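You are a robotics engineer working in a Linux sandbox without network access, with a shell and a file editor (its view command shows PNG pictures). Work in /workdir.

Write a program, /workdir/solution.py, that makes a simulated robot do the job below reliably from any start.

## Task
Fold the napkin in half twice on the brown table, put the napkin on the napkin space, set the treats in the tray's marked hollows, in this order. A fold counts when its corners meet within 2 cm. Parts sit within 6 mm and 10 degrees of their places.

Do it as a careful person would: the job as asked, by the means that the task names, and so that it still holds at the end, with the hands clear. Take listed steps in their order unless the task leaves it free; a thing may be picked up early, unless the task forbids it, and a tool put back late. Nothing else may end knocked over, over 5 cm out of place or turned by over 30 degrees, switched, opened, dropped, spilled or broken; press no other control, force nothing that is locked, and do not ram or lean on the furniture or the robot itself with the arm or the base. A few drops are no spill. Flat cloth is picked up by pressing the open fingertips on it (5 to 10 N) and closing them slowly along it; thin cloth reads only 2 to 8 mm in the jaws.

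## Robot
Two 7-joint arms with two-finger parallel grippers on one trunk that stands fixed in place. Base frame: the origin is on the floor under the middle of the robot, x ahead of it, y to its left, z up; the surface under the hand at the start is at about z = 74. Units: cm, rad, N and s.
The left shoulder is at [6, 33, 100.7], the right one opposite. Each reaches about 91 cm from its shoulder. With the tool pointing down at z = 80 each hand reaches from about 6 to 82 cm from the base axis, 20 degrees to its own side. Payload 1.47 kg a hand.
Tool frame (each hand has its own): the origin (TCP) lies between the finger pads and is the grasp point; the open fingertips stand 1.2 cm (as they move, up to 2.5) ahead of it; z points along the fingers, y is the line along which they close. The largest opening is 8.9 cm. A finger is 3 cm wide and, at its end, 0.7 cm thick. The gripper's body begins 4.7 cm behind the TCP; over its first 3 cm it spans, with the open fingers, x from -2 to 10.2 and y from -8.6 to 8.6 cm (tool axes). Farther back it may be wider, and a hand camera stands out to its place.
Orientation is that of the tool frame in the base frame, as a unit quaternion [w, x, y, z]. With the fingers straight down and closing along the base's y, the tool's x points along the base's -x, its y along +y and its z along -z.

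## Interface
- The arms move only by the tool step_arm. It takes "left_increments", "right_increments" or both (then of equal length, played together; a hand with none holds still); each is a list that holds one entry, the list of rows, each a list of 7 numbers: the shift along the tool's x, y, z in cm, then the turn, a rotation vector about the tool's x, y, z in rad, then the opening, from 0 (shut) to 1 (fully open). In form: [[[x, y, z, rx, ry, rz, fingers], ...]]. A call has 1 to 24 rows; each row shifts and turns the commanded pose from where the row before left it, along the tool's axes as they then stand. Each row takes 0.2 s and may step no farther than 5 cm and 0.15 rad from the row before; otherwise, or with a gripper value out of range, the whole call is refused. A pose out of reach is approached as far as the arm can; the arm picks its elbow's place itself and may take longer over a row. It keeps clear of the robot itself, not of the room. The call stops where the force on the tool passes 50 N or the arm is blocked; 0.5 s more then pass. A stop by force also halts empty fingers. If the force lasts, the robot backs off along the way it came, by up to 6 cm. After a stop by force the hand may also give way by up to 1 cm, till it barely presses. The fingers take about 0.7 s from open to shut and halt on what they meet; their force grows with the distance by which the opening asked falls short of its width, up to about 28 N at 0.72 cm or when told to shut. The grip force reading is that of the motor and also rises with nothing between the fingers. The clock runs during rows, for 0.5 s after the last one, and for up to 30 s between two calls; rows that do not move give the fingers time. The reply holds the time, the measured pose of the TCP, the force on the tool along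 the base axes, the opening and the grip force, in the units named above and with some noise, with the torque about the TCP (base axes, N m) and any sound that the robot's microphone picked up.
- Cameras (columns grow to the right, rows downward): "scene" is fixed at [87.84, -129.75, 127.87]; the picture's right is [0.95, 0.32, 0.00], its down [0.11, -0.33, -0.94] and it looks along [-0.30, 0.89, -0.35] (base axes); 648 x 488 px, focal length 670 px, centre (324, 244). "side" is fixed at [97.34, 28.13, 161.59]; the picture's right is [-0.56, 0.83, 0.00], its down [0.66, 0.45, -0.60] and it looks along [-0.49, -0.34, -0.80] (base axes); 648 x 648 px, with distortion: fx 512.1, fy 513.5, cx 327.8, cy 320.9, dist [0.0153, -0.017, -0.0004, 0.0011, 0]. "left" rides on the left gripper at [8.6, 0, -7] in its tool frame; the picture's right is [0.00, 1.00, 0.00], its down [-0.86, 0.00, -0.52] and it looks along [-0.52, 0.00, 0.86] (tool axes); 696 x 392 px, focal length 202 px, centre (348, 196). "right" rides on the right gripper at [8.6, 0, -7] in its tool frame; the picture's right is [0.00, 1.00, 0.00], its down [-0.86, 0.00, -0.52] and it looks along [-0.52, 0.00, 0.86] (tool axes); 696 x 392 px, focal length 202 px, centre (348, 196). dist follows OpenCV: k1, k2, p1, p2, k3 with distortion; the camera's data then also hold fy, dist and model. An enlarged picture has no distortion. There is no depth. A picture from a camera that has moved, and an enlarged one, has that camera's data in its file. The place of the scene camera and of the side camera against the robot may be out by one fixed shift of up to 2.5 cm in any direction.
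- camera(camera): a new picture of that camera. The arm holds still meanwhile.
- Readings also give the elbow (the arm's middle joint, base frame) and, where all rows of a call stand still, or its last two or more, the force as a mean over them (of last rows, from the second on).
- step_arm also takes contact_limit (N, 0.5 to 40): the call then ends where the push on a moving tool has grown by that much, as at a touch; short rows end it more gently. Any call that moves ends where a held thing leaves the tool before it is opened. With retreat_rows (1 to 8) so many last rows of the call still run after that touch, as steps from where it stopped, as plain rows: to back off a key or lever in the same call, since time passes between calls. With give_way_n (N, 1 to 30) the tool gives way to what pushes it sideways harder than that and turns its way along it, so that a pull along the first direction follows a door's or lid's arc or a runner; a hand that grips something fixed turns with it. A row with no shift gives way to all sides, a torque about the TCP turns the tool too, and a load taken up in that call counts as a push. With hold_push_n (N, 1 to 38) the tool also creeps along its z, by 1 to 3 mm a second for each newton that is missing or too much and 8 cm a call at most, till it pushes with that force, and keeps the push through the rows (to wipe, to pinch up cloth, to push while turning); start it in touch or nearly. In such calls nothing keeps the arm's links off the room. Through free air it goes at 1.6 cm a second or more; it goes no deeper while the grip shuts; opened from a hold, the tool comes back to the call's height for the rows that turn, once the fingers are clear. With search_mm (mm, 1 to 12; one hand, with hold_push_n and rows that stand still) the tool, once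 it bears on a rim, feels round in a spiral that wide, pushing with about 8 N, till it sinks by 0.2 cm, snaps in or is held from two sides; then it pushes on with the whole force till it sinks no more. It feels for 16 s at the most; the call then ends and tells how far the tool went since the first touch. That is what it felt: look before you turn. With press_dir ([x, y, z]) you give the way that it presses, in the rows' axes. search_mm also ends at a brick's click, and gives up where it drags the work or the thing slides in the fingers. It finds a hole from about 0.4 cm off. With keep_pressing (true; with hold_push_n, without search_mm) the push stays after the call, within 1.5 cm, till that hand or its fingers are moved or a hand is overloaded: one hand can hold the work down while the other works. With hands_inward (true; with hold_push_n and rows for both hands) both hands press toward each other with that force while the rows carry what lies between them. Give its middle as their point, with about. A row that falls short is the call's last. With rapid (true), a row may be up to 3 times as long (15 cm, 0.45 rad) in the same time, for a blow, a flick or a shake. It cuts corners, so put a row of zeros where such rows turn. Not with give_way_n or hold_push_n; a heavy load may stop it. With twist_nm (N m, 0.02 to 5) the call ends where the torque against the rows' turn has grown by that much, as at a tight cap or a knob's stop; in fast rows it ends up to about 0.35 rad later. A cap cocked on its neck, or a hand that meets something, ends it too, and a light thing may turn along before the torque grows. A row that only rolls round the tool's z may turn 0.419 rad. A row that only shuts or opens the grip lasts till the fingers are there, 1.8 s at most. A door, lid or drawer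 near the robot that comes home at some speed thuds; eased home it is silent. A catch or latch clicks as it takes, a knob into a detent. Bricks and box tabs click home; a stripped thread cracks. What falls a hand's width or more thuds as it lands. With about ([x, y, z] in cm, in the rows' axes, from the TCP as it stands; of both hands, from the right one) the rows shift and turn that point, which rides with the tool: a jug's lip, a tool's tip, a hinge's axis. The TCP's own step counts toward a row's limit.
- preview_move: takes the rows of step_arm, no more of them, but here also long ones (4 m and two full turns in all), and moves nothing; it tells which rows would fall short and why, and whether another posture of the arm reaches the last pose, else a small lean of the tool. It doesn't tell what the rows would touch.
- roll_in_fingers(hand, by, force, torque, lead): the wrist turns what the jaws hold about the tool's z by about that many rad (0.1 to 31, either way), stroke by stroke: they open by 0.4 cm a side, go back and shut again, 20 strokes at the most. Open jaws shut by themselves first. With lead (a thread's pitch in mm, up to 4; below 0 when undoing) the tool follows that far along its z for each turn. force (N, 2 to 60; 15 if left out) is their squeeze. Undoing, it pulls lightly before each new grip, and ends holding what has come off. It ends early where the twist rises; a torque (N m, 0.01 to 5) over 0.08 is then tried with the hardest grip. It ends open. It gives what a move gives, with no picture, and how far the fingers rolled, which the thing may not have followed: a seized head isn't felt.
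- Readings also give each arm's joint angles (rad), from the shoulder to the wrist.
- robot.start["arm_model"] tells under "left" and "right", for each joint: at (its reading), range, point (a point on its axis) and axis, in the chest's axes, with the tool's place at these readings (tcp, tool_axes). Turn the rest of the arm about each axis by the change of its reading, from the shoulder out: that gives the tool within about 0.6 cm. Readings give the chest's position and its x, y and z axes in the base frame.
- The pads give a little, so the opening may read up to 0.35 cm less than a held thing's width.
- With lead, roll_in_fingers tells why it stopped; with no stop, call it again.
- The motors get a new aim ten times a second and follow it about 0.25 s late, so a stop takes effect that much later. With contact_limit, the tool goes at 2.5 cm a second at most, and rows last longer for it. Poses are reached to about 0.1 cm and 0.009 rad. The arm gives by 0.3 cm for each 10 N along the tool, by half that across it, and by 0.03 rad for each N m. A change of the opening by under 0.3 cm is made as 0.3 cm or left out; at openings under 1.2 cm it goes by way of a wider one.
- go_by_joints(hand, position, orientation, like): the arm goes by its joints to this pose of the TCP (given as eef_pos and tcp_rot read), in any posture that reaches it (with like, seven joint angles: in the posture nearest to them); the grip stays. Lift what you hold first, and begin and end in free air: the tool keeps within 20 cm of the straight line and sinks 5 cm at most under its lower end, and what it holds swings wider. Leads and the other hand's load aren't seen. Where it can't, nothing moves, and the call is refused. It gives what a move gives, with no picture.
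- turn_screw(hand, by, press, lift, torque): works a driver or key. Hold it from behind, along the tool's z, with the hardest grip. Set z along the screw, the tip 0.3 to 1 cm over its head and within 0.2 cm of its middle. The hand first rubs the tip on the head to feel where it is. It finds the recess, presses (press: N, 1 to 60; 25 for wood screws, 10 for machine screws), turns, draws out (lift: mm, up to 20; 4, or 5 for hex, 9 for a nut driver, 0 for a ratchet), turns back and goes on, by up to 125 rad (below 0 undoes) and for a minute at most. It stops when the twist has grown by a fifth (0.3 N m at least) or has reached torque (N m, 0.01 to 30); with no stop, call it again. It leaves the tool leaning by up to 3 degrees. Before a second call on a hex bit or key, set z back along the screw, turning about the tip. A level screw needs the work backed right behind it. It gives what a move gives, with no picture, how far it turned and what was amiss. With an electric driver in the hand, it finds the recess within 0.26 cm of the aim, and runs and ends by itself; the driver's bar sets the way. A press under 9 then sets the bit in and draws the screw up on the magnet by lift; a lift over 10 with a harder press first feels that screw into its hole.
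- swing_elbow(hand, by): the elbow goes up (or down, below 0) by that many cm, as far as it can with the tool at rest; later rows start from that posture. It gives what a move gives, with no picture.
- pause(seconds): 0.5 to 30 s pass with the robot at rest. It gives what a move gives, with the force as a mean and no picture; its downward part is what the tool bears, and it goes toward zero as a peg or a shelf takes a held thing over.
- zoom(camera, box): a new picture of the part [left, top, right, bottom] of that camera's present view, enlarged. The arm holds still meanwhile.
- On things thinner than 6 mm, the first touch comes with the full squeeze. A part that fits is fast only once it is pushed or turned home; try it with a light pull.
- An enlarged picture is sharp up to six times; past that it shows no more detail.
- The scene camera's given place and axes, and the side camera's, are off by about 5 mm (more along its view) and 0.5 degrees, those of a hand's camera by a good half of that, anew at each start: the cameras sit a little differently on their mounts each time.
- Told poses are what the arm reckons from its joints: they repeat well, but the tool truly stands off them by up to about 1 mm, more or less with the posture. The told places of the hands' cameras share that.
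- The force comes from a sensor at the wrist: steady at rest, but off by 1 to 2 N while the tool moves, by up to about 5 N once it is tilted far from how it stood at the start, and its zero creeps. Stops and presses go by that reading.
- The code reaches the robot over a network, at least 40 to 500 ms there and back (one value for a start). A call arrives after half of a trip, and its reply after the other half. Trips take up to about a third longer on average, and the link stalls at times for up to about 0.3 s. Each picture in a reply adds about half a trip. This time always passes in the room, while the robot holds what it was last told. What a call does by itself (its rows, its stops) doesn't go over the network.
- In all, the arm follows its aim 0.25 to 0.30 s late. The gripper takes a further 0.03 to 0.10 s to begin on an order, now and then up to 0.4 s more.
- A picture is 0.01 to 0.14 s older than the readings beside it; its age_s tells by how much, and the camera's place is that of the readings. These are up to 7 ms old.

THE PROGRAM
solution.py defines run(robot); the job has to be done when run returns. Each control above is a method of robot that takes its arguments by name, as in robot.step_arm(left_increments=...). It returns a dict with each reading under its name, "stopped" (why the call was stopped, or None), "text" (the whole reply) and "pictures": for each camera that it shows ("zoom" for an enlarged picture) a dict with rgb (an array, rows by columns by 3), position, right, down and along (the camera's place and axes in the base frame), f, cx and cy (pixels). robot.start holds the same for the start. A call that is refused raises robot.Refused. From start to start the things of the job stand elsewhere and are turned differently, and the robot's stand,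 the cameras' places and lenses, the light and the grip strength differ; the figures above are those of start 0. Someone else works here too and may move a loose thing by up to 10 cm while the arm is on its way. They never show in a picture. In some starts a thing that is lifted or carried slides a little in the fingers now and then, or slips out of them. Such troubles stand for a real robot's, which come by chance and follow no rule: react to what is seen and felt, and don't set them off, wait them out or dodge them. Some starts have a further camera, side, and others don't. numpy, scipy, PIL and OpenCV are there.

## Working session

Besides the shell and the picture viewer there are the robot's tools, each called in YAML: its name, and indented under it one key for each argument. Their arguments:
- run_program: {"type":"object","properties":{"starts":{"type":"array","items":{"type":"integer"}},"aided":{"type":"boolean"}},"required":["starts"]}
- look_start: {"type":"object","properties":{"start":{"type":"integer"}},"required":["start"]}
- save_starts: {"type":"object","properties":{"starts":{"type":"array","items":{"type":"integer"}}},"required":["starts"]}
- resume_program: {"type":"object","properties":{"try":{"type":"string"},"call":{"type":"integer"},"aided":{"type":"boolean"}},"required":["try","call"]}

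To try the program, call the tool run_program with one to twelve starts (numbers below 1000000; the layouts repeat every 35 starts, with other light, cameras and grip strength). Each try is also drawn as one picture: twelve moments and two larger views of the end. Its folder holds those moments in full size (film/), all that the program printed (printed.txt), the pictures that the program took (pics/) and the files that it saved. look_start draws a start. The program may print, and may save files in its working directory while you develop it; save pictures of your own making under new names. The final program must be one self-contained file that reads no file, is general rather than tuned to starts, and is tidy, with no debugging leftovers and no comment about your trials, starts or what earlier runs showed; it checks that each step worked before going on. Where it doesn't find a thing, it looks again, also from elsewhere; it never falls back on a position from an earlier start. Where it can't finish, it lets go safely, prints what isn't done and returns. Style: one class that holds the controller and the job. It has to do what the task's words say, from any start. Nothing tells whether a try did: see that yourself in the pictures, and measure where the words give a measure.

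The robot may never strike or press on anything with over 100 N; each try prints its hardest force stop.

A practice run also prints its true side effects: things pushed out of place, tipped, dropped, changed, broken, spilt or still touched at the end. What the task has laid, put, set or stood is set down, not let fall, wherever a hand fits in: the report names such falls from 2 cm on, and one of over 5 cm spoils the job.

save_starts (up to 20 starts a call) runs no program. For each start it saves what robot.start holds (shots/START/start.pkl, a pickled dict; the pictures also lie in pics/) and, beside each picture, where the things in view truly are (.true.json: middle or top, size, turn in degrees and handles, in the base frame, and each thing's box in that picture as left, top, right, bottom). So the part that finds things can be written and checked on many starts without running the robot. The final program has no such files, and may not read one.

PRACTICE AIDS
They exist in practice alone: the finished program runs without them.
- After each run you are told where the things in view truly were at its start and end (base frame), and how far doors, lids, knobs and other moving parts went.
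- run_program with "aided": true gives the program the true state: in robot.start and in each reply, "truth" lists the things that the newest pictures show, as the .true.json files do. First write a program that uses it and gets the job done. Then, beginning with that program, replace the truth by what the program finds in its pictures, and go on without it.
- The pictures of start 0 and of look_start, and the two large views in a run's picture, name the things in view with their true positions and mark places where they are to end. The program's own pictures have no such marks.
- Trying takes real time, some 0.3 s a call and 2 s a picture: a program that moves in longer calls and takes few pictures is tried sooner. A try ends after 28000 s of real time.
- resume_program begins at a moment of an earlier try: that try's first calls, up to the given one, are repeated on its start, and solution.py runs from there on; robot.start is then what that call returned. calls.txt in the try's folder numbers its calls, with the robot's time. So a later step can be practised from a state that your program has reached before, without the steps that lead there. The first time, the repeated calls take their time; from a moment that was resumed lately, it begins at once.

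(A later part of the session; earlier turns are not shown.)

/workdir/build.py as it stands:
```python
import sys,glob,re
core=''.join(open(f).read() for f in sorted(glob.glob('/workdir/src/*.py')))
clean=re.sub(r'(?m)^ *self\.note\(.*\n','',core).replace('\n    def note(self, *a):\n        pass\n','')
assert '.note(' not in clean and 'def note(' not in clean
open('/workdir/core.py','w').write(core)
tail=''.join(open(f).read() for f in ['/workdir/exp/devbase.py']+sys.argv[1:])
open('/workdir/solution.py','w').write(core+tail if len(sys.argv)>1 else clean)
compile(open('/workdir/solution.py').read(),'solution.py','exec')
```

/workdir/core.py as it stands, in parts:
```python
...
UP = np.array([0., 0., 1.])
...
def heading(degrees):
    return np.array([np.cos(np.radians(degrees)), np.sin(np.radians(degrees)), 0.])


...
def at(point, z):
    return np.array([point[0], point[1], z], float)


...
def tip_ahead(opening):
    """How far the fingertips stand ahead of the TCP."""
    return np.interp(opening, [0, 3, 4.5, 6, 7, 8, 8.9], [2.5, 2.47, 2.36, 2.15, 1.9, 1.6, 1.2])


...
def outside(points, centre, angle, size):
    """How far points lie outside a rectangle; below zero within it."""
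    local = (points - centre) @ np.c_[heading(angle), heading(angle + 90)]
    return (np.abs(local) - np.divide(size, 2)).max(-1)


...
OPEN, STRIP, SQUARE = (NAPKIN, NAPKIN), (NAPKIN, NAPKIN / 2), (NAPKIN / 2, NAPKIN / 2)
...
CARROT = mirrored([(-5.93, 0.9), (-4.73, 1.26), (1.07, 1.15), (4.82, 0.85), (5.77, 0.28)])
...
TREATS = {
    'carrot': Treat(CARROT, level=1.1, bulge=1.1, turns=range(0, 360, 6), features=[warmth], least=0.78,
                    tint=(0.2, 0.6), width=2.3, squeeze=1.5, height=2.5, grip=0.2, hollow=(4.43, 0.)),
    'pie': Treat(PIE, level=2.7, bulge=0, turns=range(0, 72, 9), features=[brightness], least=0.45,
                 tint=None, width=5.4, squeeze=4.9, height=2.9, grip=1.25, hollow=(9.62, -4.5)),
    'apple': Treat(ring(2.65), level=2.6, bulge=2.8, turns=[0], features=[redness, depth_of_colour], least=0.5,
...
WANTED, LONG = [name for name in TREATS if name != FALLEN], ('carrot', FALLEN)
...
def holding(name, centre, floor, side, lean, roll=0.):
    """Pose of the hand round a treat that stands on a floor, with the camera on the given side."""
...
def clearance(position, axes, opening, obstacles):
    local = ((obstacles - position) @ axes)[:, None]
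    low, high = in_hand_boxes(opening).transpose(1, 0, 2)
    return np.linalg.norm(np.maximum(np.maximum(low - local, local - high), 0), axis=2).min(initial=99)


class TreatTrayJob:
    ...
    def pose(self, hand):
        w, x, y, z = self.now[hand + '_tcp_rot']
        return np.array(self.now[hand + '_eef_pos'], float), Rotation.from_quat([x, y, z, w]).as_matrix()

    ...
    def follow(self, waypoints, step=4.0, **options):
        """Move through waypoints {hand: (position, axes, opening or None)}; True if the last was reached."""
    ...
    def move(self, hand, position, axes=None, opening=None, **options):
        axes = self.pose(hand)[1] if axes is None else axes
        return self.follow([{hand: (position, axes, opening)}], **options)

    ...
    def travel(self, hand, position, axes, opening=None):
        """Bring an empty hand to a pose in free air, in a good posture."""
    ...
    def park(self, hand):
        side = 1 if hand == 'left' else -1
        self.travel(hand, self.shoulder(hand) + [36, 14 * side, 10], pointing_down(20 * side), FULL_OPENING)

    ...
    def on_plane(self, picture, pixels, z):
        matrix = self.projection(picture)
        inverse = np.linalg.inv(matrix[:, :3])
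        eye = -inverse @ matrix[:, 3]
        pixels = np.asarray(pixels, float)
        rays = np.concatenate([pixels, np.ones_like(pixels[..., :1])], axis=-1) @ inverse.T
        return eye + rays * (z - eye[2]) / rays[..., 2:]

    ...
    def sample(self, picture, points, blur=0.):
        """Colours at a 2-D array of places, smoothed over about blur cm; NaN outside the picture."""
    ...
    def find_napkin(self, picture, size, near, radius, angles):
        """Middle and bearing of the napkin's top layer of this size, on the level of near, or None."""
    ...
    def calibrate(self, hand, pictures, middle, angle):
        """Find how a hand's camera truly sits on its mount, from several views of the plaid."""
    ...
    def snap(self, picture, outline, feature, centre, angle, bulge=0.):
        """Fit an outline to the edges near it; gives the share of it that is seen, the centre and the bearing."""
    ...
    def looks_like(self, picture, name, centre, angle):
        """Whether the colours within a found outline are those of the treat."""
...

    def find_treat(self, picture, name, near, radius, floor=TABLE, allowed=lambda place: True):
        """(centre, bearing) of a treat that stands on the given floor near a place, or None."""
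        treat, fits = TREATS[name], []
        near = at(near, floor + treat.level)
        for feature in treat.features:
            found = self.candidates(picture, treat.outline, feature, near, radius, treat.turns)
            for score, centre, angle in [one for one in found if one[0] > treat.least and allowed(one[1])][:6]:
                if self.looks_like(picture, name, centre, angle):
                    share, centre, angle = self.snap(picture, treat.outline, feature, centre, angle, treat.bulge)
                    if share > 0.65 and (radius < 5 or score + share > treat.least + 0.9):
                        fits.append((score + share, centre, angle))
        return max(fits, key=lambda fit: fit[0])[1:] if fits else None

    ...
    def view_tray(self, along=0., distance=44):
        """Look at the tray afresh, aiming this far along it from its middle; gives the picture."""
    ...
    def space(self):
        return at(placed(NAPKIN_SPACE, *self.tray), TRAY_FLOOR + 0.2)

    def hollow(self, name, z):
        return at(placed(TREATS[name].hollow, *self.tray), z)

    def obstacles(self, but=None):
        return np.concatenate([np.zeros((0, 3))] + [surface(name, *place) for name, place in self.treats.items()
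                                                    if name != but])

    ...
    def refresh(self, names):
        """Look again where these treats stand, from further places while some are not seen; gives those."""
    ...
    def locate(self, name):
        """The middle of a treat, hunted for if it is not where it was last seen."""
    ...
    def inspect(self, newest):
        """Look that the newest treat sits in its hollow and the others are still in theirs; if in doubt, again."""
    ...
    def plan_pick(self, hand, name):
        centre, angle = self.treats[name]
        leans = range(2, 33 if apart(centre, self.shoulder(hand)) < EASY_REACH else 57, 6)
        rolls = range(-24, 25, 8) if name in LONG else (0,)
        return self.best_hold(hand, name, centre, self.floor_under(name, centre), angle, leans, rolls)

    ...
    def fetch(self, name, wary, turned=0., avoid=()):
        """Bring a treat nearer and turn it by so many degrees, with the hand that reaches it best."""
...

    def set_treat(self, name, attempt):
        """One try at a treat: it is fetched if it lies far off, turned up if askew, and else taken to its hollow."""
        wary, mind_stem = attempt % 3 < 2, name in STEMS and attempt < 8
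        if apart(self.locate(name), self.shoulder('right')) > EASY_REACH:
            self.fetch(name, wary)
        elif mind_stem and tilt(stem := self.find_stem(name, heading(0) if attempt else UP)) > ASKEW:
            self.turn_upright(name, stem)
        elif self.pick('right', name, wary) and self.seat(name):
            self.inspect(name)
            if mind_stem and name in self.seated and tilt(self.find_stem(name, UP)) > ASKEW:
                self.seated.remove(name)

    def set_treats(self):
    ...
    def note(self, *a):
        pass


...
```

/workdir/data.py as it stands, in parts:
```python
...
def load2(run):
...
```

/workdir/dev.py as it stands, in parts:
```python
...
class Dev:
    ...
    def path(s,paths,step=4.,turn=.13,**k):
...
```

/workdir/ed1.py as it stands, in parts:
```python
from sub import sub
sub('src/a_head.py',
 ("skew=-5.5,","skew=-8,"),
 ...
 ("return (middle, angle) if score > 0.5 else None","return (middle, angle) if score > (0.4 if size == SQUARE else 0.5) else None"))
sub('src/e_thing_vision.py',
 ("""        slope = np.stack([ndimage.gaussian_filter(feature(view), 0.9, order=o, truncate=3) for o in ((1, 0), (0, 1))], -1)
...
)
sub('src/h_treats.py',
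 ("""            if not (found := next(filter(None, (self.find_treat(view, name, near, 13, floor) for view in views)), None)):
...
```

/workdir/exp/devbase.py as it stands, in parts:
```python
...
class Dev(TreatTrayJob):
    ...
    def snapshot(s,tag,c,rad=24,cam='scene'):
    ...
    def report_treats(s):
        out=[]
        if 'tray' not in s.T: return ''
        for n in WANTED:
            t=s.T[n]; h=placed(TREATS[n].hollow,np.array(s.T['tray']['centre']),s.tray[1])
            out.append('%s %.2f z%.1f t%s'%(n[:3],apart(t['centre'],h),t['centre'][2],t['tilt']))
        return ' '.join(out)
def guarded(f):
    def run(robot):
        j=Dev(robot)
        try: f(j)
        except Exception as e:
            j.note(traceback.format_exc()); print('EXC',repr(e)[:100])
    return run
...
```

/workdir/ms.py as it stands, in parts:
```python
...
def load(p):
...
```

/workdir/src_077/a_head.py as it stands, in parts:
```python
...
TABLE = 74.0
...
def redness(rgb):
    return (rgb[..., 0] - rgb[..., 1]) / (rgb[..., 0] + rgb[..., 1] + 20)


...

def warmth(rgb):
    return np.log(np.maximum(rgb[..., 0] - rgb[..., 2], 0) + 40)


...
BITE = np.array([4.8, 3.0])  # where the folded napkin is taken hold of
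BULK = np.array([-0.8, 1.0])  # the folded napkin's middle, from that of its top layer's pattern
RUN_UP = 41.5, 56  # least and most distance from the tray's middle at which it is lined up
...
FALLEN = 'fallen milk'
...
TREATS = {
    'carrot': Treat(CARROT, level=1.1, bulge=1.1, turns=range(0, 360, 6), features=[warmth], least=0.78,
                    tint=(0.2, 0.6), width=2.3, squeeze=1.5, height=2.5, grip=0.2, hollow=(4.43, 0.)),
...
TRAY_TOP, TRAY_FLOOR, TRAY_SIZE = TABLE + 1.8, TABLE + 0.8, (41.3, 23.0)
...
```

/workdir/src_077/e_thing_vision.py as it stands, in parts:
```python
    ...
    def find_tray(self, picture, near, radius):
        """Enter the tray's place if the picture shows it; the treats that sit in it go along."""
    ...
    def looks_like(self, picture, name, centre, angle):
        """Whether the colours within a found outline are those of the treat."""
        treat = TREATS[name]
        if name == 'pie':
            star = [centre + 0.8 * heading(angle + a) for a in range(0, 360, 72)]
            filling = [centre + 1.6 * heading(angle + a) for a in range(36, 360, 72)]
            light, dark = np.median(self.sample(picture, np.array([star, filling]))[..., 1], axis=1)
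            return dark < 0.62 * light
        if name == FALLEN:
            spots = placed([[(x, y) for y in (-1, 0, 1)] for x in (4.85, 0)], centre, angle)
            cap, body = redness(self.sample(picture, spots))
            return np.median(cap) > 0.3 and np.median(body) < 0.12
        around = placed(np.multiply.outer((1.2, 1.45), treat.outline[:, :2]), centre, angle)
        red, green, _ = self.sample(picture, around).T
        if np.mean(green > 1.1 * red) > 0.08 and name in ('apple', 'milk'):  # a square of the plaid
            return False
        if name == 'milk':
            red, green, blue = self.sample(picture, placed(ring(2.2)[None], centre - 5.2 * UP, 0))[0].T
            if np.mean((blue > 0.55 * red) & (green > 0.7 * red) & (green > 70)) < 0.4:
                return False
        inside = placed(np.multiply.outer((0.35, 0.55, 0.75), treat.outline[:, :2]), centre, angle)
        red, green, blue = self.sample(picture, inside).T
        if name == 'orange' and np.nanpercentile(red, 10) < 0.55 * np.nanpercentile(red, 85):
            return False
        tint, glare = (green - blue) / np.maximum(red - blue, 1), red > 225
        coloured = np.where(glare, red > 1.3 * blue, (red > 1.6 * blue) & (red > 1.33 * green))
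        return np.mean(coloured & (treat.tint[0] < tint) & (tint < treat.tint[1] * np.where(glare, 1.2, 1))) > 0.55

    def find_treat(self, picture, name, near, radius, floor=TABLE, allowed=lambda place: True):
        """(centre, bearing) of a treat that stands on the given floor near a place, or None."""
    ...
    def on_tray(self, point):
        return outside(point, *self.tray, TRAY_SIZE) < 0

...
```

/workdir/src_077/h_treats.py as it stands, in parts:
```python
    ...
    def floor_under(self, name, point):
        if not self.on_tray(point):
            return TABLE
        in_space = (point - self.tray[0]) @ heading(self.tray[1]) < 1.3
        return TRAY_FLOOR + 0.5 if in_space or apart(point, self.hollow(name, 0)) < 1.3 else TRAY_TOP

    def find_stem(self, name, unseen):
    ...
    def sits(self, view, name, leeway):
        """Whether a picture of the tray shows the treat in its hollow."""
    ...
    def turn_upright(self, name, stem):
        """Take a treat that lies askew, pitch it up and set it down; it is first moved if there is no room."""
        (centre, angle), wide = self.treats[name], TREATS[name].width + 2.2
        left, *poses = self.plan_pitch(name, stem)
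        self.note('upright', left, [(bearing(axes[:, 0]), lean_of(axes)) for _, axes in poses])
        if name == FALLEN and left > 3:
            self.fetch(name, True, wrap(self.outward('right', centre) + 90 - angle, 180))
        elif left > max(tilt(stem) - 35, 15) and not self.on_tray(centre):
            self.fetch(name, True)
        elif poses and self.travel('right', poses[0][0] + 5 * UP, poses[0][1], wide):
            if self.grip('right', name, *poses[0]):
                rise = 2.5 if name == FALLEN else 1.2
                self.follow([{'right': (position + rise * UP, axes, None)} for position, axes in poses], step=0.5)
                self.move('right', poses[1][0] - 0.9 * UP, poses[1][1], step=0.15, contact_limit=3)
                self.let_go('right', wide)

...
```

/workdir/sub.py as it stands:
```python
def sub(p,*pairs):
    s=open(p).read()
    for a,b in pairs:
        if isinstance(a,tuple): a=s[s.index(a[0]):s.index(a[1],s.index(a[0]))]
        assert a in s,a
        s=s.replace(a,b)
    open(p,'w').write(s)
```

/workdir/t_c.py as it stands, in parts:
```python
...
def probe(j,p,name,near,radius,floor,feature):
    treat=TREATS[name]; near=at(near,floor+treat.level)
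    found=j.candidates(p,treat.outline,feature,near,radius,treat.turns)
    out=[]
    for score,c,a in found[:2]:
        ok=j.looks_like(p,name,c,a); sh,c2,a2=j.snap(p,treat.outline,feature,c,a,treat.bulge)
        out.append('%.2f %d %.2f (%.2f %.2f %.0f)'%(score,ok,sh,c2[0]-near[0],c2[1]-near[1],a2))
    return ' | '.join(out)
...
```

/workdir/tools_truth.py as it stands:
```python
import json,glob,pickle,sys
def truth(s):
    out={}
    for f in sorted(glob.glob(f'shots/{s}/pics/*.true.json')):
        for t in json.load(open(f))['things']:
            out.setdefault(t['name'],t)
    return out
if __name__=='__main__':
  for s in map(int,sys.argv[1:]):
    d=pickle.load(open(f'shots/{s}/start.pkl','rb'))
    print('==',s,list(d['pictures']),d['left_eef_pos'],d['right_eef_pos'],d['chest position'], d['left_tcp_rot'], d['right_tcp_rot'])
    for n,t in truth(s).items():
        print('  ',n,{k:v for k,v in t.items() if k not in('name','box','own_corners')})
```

View /workdir/v/m.png

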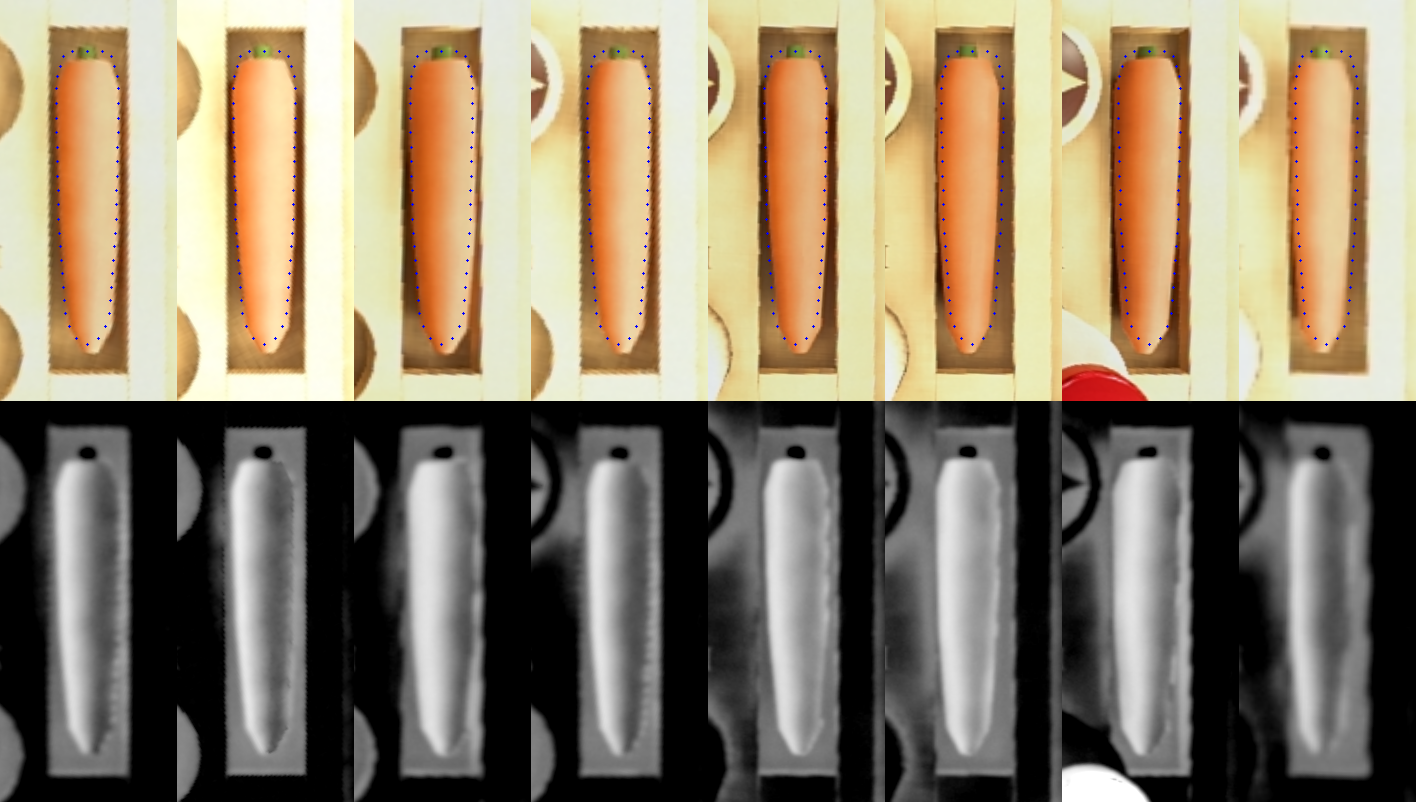

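```bash
cd /workdir; cat > e1.py <<'E'
from sub import sub
sub('src/a_head.py',
("def warmth(rgb):","def glow(rgb):\n    return 1.5 * np.log(rgb[..., 0] + 40)\n\n\ndef warmth(rgb):"),
("features=[warmth], least=0.78","features=[warmth, glow], least=0.78"),
("BULK = np.array([-0.8, 1.0])","BULK = np.array([-0.65, 1.0])"))
sub('src/e_thing_vision.py',
("""for x in (4.85, 0)], centre, angle)
            cap, body = redness(self.sample(picture, spots))
            return np.median(cap) > 0.3 and np.median(body) < 0.12""",
"""for x in (0, 4.5, 4.85, 5.2, 5.55)], centre, angle)
            body, *cap = np.median(np.nan_to_num(redness(self.sample(picture, spots))), axis=1)
            return max(cap) > 0.3 and body < 0.12"""))
sub('src/h_treats.py',
("""            return TABLE
        in_space""","""            return TABLE
        if name == FALLEN:  # it lies across the rims
            return TRAY_TOP - 0.3
        in_space"""),
("if name == FALLEN and left > 3:","if name == FALLEN and (left > 3 or self.on_tray(centre)):"))
E
python e1.py; python build.py; cat > t_c4.py <<'E'
from t_c import *
j,P,T=load2('runs/077_start8770')
for p in P:
    p['hand']='right'
    if p['n']==123: j.find_tray(p,np.array([35.4,-28.2,75.8]),12); print(j.tray)
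    if p['n']==127:
        c=j.on_plane(p,[345,235],75.1)
        for f in warmth,glow: print(p['n'],f.__name__[:6],probe(j,p,'carrot',c,5,TABLE,f))
    if p['n'] in (145,147,149,171,195,225,251,253,263,271,282,284,286):
        j.find_tray(p,j.tray[0],12)
        print(p['n'],probe(j,p,'carrot',j.hollow('carrot',0),3,TRAY_FLOOR,glow), j.sits(p,'carrot',.46))
j,P,T=load2('runs/077_start8760'); ims=[]
for p in P:
    p['hand']='right'
    if p['n'] in (240,272,275,277,279,281,283,287): print(p['n'],j.find_treat(p,FALLEN,(54,-38),30,75.5))
E
python t_c4.py; cat exp/devbase.py exp/topple.py; sed -n '/^2[0-4][0-9] /p' runs/077_start8770/calls.txt | tr '\n' ';'
```

```text
(array([ 35.28310653, -28.04728718,  75.8       ]), np.float64(273.47610211032014))
127 warmth 0.92 1 1.00 (0.29 0.25 98) | 0.73 1 0.67 (0.71 -2.87 278)
127 glow 0.97 1 1.00 (0.28 0.23 98) | 0.59 1 0.50 (1.04 -4.97 279)
145 0.67 1 0.96 (0.29 0.05 4) | 0.41 0 0.48 (-0.68 -2.86 6) False
147 0.74 1 1.00 (0.29 0.03 5) | 0.46 1 0.56 (-2.26 -0.17 4) False
149 0.64 1 0.98 (0.27 0.07 4) | 0.40 0 0.46 (-0.59 -2.89 6) False
171 0.65 1 0.96 (0.30 0.07 4) | 0.44 0 0.42 (-1.34 -2.86 181) False
195 0.64 1 0.96 (0.30 0.08 4) | 0.44 0 0.50 (-1.20 -2.59 182) False
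225 0.63 1 0.96 (0.29 0.09 4) | 0.45 0 0.58 (-0.30 -2.50 181) False
251 0.64 1 0.98 (0.30 0.08 4) | 0.57 0 0.50 (1.08 -2.51 181) False
253 0.66 1 0.98 (0.27 0.08 4) | 0.54 0 0.54 (-0.83 -2.57 181) True
263 0.68 1 0.98 (0.26 0.08 4) | 0.53 0 0.46 (-1.51 -2.70 181) True
271 0.67 1 1.00 (0.25 0.07 4) | 0.54 0 0.56 (-0.68 -2.59 181) True
282 0.80 1 1.00 (0.27 -0.19 3) | 0.61 1 0.60 (-2.27 -0.32 3) True
284 0.62 1 0.98 (0.30 -0.14 3) | 0.50 0 0.48 (0.76 -2.79 181) False
286 0.60 1 0.98 (0.29 -0.20 3) | 0.50 1 0.52 (-1.75 -0.29 3) False
240 (array([ 58.63882779, -24.79548674,  77.9       ]), np.float64(35.812095384924))
272 (array([ 59.01024665, -25.06484094,  77.9       ]), np.float64(37.51647564336116))
275 (array([ 58.84709667, -25.2103772 ,  77.9       ]), np.float64(38.48546334982533))
277 (array([ 58.71818467, -25.37899609,  77.9       ]), np.float64(39.39921030024974))
279 (array([ 58.77619812, -25.19181091,  77.9       ]), np.float64(38.79727630335872))
281 None
283 (array([ 58.91063561, -25.17721511,  77.9       ]), np.float64(38.294309201343275))
287 (array([ 58.76320524, -25.38610493,  77.9       ]), np.float64(38.443696370292166))

import pickle,time,traceback,os,re
np.set_printoptions(precision=2,suppress=True,linewidth=200,legacy='1.25')
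def fmt(x):
    if isinstance(x,(float,np.floating)): return '%.2f'%x
    if isinstance(x,(tuple,list)): return '('+' '.join(map(fmt,x))+')'
    return str(x).replace('\n',' | ')
TN=dict(milk='small milk bottle',pie='mince pie',orange='small orange',apple='small apple',carrot='carrot',tray='wooden treat tray',napkin='napkin')
class Dev(TreatTrayJob):
    def __init__(s,robot):
        super().__init__(robot); s.T={}; s.t0=time.time(); s.sheet=[]; s.start_no=int(re.search(r'start(\d+)',os.getcwd()).group(1)); s.eat(robot.start); s.n=0
    def eat(s,r):
        for t in r.get('truth') or []:
            k={v:k for k,v in TN.items()}.get(t['name'])
            if k: s.T[k]=t
    def note(s,*a):
        with open('log.txt','a') as f: print('%d|%.0f'%(s.n,s.now['time_s']),*map(fmt,a),file=f)
    def call(s,c,**k):
        s.n+=1
        try: r=super().call(c,**k)
        except s.robot.Refused as e: s.note('REFUSED',c,str(e)[:200]); raise
        s.eat(r)
        if r.get('stopped') and 'contact_limit' not in k: s.note('STOPPED',c,r['stopped'],r['text'][:200])
        if c=='zoom' and k['camera'] in HANDS:
            with open('cams.txt','a') as f: print(s.n,k['camera'],*s.mount[k['camera']],file=f)
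        return r
    def follow(s,w,*a,**k):
        ok=super().follow(w,*a,**k)
        if not ok and not s.now['stopped']: s.note('SHORT',{h:(s.pose(h)[0]-w[-1][h][0]).round(1) for h in w[-1]},s.now['text'][:200])
        return ok
    def snapshot(s,tag,c,rad=24,cam='scene'):
        P=s.robot.start['pictures'][cam]; H,W=P['rgb'].shape[:2]
        v=np.array(c,float)-P['position']; z=v@P['along']; u=P['cx']+P['f']*(v@P['right'])/z; w=P['cy']+P['f']*(v@P['down'])/z
        a=P['f']*rad/z; b=a*.75
        r=s.call('zoom',camera=cam,box=[int(np.clip(u-a,0,W-20)),int(np.clip(w-b,0,H-20)),int(np.clip(u+a,20,W)),int(np.clip(w+b,20,H))])
        im=cv2.resize(r['pictures']['zoom']['rgb'][...,::-1],(400,300),interpolation=cv2.INTER_AREA)
        cv2.putText(im,tag,(4,16),0,.55,(255,255,0),2); s.sheet.append(im)
        ims=s.sheet+[im*0]*(-len(s.sheet)%4)
        cv2.imwrite('sheet.png',np.vstack([np.hstack(ims[i:i+4]) for i in range(0,len(ims),4)]))
    def report_treats(s):
        out=[]
        if 'tray' not in s.T: return ''
        for n in WANTED:
            t=s.T[n]; h=placed(TREATS[n].hollow,np.array(s.T['tray']['centre']),s.tray[1])
            out.append('%s %.2f z%.1f t%s'%(n[:3],apart(t['centre'],h),t['centre'][2],t['tilt']))
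        return ' '.join(out)
def guarded(f):
    def run(robot):
        j=Dev(robot)
        try: f(j)
        except Exception as e:
            j.note(traceback.format_exc()); print('EXC',repr(e)[:100])
    return run
class Dev(Dev):
    def cloth(s,tag,rad=16,c=None):
        m,a,size=s.napkin; s.snapshot(tag,m if c is None else c,rad)
        t=s.T.get('napkin')
        if not t: return
        c=np.array(t['own_corners']); B=np.c_[heading(a),heading(a+90),UP]; k=(c-m)@B
        if size==STRIP: s.gap=max(np.linalg.norm(c[0]-c[3]),np.linalg.norm(c[1]-c[2]))
        else: s.gap=max(np.linalg.norm(p-q) for p in c for q in c)
        s.note('CLOTH',tag,'gap',s.gap,'along',k[:,0].round(1),'across',k[:,1].round(1),'z',c[:,2],'top',t['top_z'],'open',t['lies_open'],'ctr',((np.array(t['centre'])-m)@B).round(1),'at',m,a)
        s.gaps=getattr(s,'gaps',[])+['%s %.1f'%(tag,s.gap)]
    def see_napkin(s):
        before=s.napkin
        try: return super().see_napkin()
        finally:
            s.note('expected-off',(s.napkin[0]-before[0])@np.c_[heading(before[1]),heading(before[1]+90)],s.napkin[1]-before[1])
            s.cloth({OPEN:'open',STRIP:'strip',SQUARE:'square' if s.napkin[0][2]<74.5 else 'tray'}[s.napkin[2]],20 if s.napkin[2]!=SQUARE else 13)
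    def lead(s,hold,steps):
        super().lead(hold,steps); s.note('led',[s.width(h) for h in hold.splay],'real %.0f'%(time.time()-s.t0))
        if len(steps)==10:
            s.snapshot('hang',steps[-1][0]-7*UP,18); t=s.T.get('napkin'); a=steps[-1][1]
            if t: s.note('HANG',((np.array(t['own_corners'])-steps[-1][0])@np.c_[heading(a),heading(a+90),UP]).T.round(1).tolist())
    def pinch(s,fold,poses):
        super().pinch(fold,poses); s.ws=getattr(s,'ws',[])+[s.width(h) for h in poses]
class Dev(Dev):
    def truth(s,tag,name):
        s.snapshot(tag,s.treats[name][0],12); t=s.T['milk' if name==FALLEN else name]; s.note('TRUE',tag,name,t['centre'],'tilt',t.get('tilt'),'dist',apart(t['centre'],s.shoulder('right')))
    def turn_upright(s,name,stem):
        super().turn_upright(name,stem); s.truth('turned',name)
@guarded
def run(j):
    j.survey(); rng=np.random.default_rng(j.start_no); c=j.locate('milk'); th=j.things('milk')
    a=max(rng.uniform(0,360,4),key=lambda a:min(8,min(apart(c+d*heading(a),t) for t in th for d in(5,10))))
    R=leaning(j.outward('right',c)+180,28)@pointing_down(j.outward('right',c)); p=at(c,82.8)-2.5*R[:,2]
    j.travel('right',p-4.5*heading(a)+4*UP,R,0.); j.move('right',p-4.5*heading(a)); j.move('right',p+3.5*heading(a),step=1.5); j.move('right',p+3.5*heading(a)+8*UP,opening=FULL_OPENING)
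    j.note('VAR',wrap(a-j.outward('right',c))); j.truth('pushed','milk')
    try: j.set_treats()
    finally:
        j.park('right'); j.snapshot('end',j.tray[0],24); print(j.report_treats(),'real %.0f'%(time.time()-j.t0))
200 415.0 s step_arm;201 415.3 s zoom;202 420.2 s step_arm;203 422.5 s step_arm;204 428.2 s step_arm;205 432.2 s step_arm;206 432.6 s zoom;207 434.2 s step_arm;208 437.8 s step_arm;209 440.0 s step_arm;210 442.0 s step_arm;211 444.2 s go_by_joints;212 444.5 s zoom;213 446.4 s go_by_joints;214 446.7 s zoom;215 448.8 s go_by_joints;216 450.4 s step_arm;217 450.7 s zoom;218 454.1 s step_arm;219 456.0 s step_arm;220 458.0 s step_arm;221 459.1 s step_arm;222 460.8 s go_by_joints;223 461.1 s zoom;224 463.2 s go_by_joints;225 464.9 s step_arm;226 468.0 s step_arm;227 469.9 s step_arm;228 472.5 s step_arm;229 473.6 s step_arm;230 475.4 s go_by_joints;231 475.7 s zoom;232 478.6 s go_by_joints;233 480.4 s step_arm;234 480.7 s zoom;235 484.2 s step_arm;236 486.4 s step_arm;237 489.1 s step_arm;238 491.8 s step_arm;239 492.8 s step_arm;240 494.6 s go_by_joints;241 494.9 s zoom;242 496.8 s go_by_joints;243 497.2 s zoom;244 499.1 s go_by_joints;245 499.4 s zoom;246 504.1 s go_by_joints;247 504.4 s zoom;248 507.4 s go_by_joints;249 507.7 s zoom;
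```

```bash
cd /workdir; cat > e2.py <<'E'
from sub import sub
sub('src/a_head.py',("features=[warmth, glow], least=0.78","features=[warmth], least=0.78"))
sub('src/e_thing_vision.py',
('''    def find_treat(self''','''    def carrot_in_slot(self, picture):
        """(centre, bearing) of the carrot if it lies down in its slot, whose shade sets it off even in glare."""
        hollow = self.hollow('carrot', TRAY_FLOOR + TREATS['carrot'].level)
        fits = [self.snap(picture, CARROT, glow, hollow + along * heading(angle), angle, TREATS['carrot'].bulge)
                for angle in (self.tray[1] - 90, self.tray[1] + 90) for along in (-0.4, 0.4)]
        share, *place = max(fits, key=lambda fit: fit[0])
        return tuple(place) if share > 0.85 and self.looks_like(picture, 'carrot', *place) else None

    def find_treat(self'''),
('''        treat, fits = TREATS[name], []
''','''        if name == 'carrot' and floor > TABLE and (place := self.carrot_in_slot(picture)):
            return place
        treat, fits = TREATS[name], []
'''))
sub('src/h_treats.py',
('''    def set_treat(self''','''    def centre_carrot(self):
        """Draw the carrot to the middle of its slot under the shut fingertips; the jaws find no hold on it there."""
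        centre, along = self.treats['carrot'][0], heading(self.tray[1] + 90)
        axes = holding('carrot', centre, TRAY_TOP, *self.plan_pick('right', 'carrot')[1:])[1]
        position = at(centre, TRAY_FLOOR + TREATS['carrot'].width) - tip_ahead(0) * axes[:, 2]
        if self.travel('right', position + 2.5 * UP, axes, 0.):
            self.move('right', position - 0.5 * UP, axes, step=0.15, contact_limit=3)
            end = self.pose('right')[0] + ((self.hollow('carrot', 0) - centre) @ along) * along
            self.follow([{'right': (end + z * UP, axes, None)} for z in (0, 0, 1)], step=0.2)

    def set_treat(self'''),
('''            self.fetch(name, wary)
        elif mind_stem''','''            self.fetch(name, wary)
        elif name == 'carrot' and outside(self.treats[name][0], self.hollow(name, 0), self.tray[1], (1, 2.4)) < 0:
            self.centre_carrot()
            self.inspect(name)
        elif mind_stem'''))
E
python e2.py; python build.py; cat > mnt.py <<'E'
from data import *
from core import *
for s in 8760,8770:
    j,P,T=load2('runs/077_start%d'%s)
    for p,h in zip(P,['left']*5+['right']*99): p['hand']=h
    nap=j.find_napkin(P[0],OPEN,np.array([52,22,74.]),28,range(135,225,2))
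    print(s,j.calibrate('right',P[5:9],*nap),j.mount['right'].round(4).tolist())
    for p in P[9:]:
        if p['n']>95 and j.find_tray(p,(45,-30),20): print(p['n'],j.tray); break
E
python mnt.py; grep -n "def rise" -A6 src/*.py
```

```text
8760 True [0.0533, 0.0413, 0.7494, 0.0063, -0.0004, -0.0113]
102 (array([ 49.48597659, -29.88855128,  75.8       ]), np.float64(261.0278550816649))
8770 True [0.1186, -0.2236, -0.1082, 0.001, 0.0001, -0.0004]
109 (array([ 35.48288992, -28.07222624,  75.8       ]), np.float64(273.4525512073206))
src/g_cloth.py:93:    def rise(self, hands, height):
src/g_cloth.py-94-        self.follow([{hand: (self.pose(hand)[0] + height * UP, self.pose(hand)[1], None) for hand in hands}])
src/g_cloth.py-95-
src/g_cloth.py-96-    def pinch(self, fold, poses):
src/g_cloth.py-97-        """Press the open fingertips on the cloth and close them; if one hand misses, both smooth it and try again."""
src/g_cloth.py-98-        sunk = tip_ahead(0) - tip_ahead(fold.opening) - 0.9
src/g_cloth.py-99-        self.follow([{hand: (position + sunk * axes[:, 2] + z * UP, axes, fold.opening)
```

```bash
cd /workdir; cat > exp/res.py <<'E'
class Dev(Dev):
    def truth(s,tag,name):
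        s.snapshot(tag,s.treats[name][0],12); t=s.T.get('milk' if name==FALLEN else name,{}); s.note('TRUE',tag,name,t.get('centre'),'tilt',t.get('tilt'))
    def turn_upright(s,name,stem):
        super().turn_upright(name,stem); s.truth('turned',name)
def run(robot):
    if 'right' not in robot.start.get('pictures',{}) or 'arm_model' not in robot.start or 'scene' not in robot.start['pictures']:
        st=pickle.load(open('/workdir/shots/0/start.pkl','rb')) if os.path.exists('/workdir/shots/0/start.pkl') else None
        print('start keys',[k for k in robot.start if 'left' not in k and 'right' not in k],list(robot.start.get('pictures',{})),st is not None)
        P=dict(robot.start.get('pictures',{}))
        for c in 'right','left','scene': P[c]=robot.camera(camera=c)['pictures'][c]
        robot.start['pictures']=P
    guarded(job)(robot)
def job(j):
    carrot='8770' in os.getcwd()
    j.mount['right']=np.array([0.1186, -0.2236, -0.1082, 0.001, 0.0001, -0.0004] if carrot else [0.0533, 0.0413, 0.7494, 0.0063, -0.0004, -0.0113])
    j.tray=(np.array([35.48,-28.07,75.8]),273.45) if carrot else (np.array([49.49,-29.89,75.8]),261.03)
    j.seated={'pie','apple','orange','milk'} if carrot else {'pie','carrot','orange'}
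    j.napkin=j.space(),j.tray[1],SQUARE; j.bounds=np.array([24,-52.]),np.array([75,40.])
    j.view_tray()
    if carrot:
        j.treats['carrot']=j.hollow('carrot',75.9),j.tray[1]+90
        for d in .8,-.8:
            j.locate('carrot'); j.truth('found','carrot'); j.note('seen',j.treats['carrot'][0]-j.hollow('carrot',75.9))
            keep=j.hollow; j.hollow=lambda n,z: keep(n,z)+d*heading(j.tray[1]+90)
            j.centre_carrot(); del j.hollow; j.seated.discard('carrot'); j.truth('shifted','carrot')
            j.set_treats(); j.truth('back','carrot'); j.note(j.report_treats())
    else:
        j.treats['milk']=np.array([54,-40,84.2]),0.
        j.refresh(['apple'])
        try: j.set_treats()
        finally: j.park('right'); j.snapshot('end',j.tray[0],24); print(j.report_treats(),'real %.0f'%(time.time()-j.t0))
E
python build.py exp/res.py
```

```text
(no output)
```

resume_program:
  try: "077_start8760"
  call: 203
  aided: true

```text
start 8760: the program ran to its end; ended at 729 s after 222 calls; force stops 0; side effects: none; picture: runs/078_start8760/film.png
truly, at the start (base frame, cm): napkin middle [58.2, 27.3, 74.2], its own corners [[43.1, 43.8, 74.0], [41.2, 12.5, 74.0], [73.1, 10.9, 74.0], [75.1, 42.1, 74.0]], 100% lying open; brown table top [66.0, 5.0, 74.0], turned -90.0 degrees; napkin space top [50.8, -20.9, 74.8], turned -99.0 degrees; wooden treat tray middle [49.4, -29.9, 74.9], turned -99.0 degrees; small milk bottle middle [70.4, -34.9, 79.2], turned 169.0 degrees; mince pie middle [56.3, -0.7, 75.4], turned -111.0 degrees; small orange middle [72.4, -21.4, 76.2], turned -67.0 degrees; small apple middle [69.4, -11.2, 76.4], turned -137.0 degrees; carrot middle [72.3, 5.8, 75.2], turned -1.0 degrees
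truly, at the end (base frame, cm): napkin middle [51.0, -20.9, 75.1], its own corners [[58.9, -15.1, 74.9], [59.9, -15.2, 74.8], [60.1, -16.1, 74.8], [58.8, -15.2, 75.0]], 23% lying open; brown table top [66.0, 5.0, 74.0], turned -90.0 degrees; napkin space top [50.8, -20.9, 74.8], turned -99.0 degrees; wooden treat tray middle [49.4, -29.9, 74.9], turned -99.0 degrees; small milk bottle middle [54.1, -40.2, 80.0], turned 115.0 degrees; mince pie middle [43.5, -38.7, 76.2], turned 159.0 degrees; small orange middle [52.7, -47.9, 77.0], turned -71.0 degrees; small apple middle [42.3, -45.9, 77.2], turned -162.0 degrees; carrot middle [48.7, -34.0, 76.0], turned -99.0 degrees
start keys ['stopped', 'text', 'time_s', 'chest position', 'chest axes', '1.55 times; it has an f, cx and cy of its own', 'truth', 'pictures', 'arm_model'] ['zoom'] True
car 0.28 z76.0 t89 pie 0.05 z76.2 t0 app 0.12 z77.2 t0 ora 0.26 z77.0 t0 mil 0.19 z80.0 t0 real 545
```

```bash
cd /workdir; cut -c1-150 runs/078_start8760/log.txt | grep -v "tray\|sits"
```

```text
11|401 stem apple 0 0.04 77.15 134.33
15|406 stem apple -35 0.22 94.00 -117.17
19|411 stem apple 35 0.22 94.00 -117.17
23|417 stem apple 0 0.22 94.00 -117.17
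23|417 upright 72.45 ((-4.25 50.00) (-4.25 -10.00))
29|430 fetch right [ 66.05 -16.06  76.6 ] [-10.28  12.26   0.  ] 13.82 0.00
34|441 TRUE turned apple (55.70 -4.00 76.70) tilt 106
49|456 upright 0.00 ((37.40 -30.00) (37.40 60.00))
54|466 fetch right [ 58.44 -25.43  77.9 ] [11.26 -6.5  -1.5 ] 13.99 60.82
55|469 STOPPED step_arm stopped in row 14 (right hand): the held thing left the tool; the commanded pose is now the measured one time_s: 469.1 | left_
59|474 TRUE turned fallen milk (68.90 -31.40 76.40) tilt 90
62|478 upright 0.00 ((-75.48 60.00) (-75.48 -30.00))
71|501 TRUE turned fallen milk (69.00 -31.10 79.20) tilt 0
92|535 down milk 0.00 4.75
104|549 stem apple 0 0.00 89.90 -70.52
108|553 stem apple -35 0.08 96.11 -114.23
112|558 stem apple 35 0.08 96.11 -114.23
116|565 stem apple 0 0.08 96.11 -114.23
116|565 upright 5.01 ((0.23 -30.00) (0.23 55.00))
126|587 TRUE turned apple (56.30 -4.70 76.80) tilt 145
134|596 stem apple 0 0.00 89.71 -38.06
138|600 stem apple -35 0.00 89.98 -155.51
142|605 stem apple 35 0.00 91.43 29.80
146|612 stem apple 0 0.00 91.43 29.80
146|612 upright 32.64 ((29.34 -25.00) (29.34 50.00))
156|632 TRUE turned apple (56.00 -4.40 76.70) tilt 106
164|640 stem apple 0 0.00 89.83 14.46
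168|645 stem apple -35 0.20 95.53 -16.85
172|650 stem apple 35 0.20 95.53 -16.85
176|656 stem apple 0 0.20 95.53 -16.85
176|656 upright 11.05 ((-20.20 -30.00) (-20.20 55.00))
186|680 TRUE turned apple (55.00 -4.50 76.40) tilt 0
194|688 stem apple 0 0.25 0.00 0.00
207|714 down apple 0.10 5.35
215|725 stem apple 0 0.25 0.00 0.00
```

```bash
cd /workdir; python build.py; cat > t_c5.py <<'E'
from data import *
from core import *
j,P,T=load2('runs/077_start8770')
j.mount['right']=np.array([0.1186, -0.2236, -0.1082, 0.001, 0.0001, -0.0004]); j.tray=np.array([35.48,-28.07,75.8]),273.45
for p in P:
    p['hand']='right'
    if p['n'] in (109,111,123,125,127,145,147,171,251,282,284):
        r=j.carrot_in_slot(p); print(p['n'],r and (r[0]-j.hollow('carrot',75.9)).round(2), j.sits(p,'carrot',.46) if p['n']>127 else '')
j.treats={n:(j.hollow(n,TRAY_FLOOR+TREATS[n].level),j.tray[1]+90) for n in WANTED}
j.treats['carrot']=j.treats['carrot'][0]+.6*heading(j.tray[1]+90),j.tray[1]+90
st={}
def tr(h,p,a,o=None,**k): st['p']=p,a; print('go',p.round(2),a[:,2].round(2),clearance(p,a,0,j.obstacles('carrot'))); return True
j.travel=j.move=tr; j.pose=lambda h:st['p']; j.follow=lambda w,**k: print([x['right'][0].round(2) for x in w])
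print(outside(j.treats['carrot'][0], j.hollow('carrot', 0), j.tray[1], (1, 2.4))); j.centre_carrot()
E
timeout 40 python t_c5.py; awk 'length>120' solution.py | wc -l; grep -c "note(" solution.py; python -m pyflakes solution.py 2>&1 | head -3; cp solution.py cand_079.py
```

```text
109 None 
111 None 
123 None 
125 None 
127 None 
145 [ 0.31 -0.06 -0.  ] True
147 [ 0.32 -0.05 -0.  ] True
171 [ 0.33 -0.09 -0.  ] True
251 [ 0.37 -0.08 -0.  ] True
282 [ 0.32 -0.31 -0.  ] True
284 [ 0.35 -0.29 -0.  ] True
-0.4999999999999968
go [ 36.2  -31.45  81.88] [ 0.06 -0.4  -0.91] 3.6420466277501715
go [ 36.2  -31.45  78.88] [ 0.06 -0.4  -0.91] 2.2993683270257206
[array([ 35.6 , -31.48,  78.88]), array([ 35.6 , -31.48,  78.88]), array([ 35.6 , -31.48,  79.88])]
0
0
python3.13: No module named pyflakes
```

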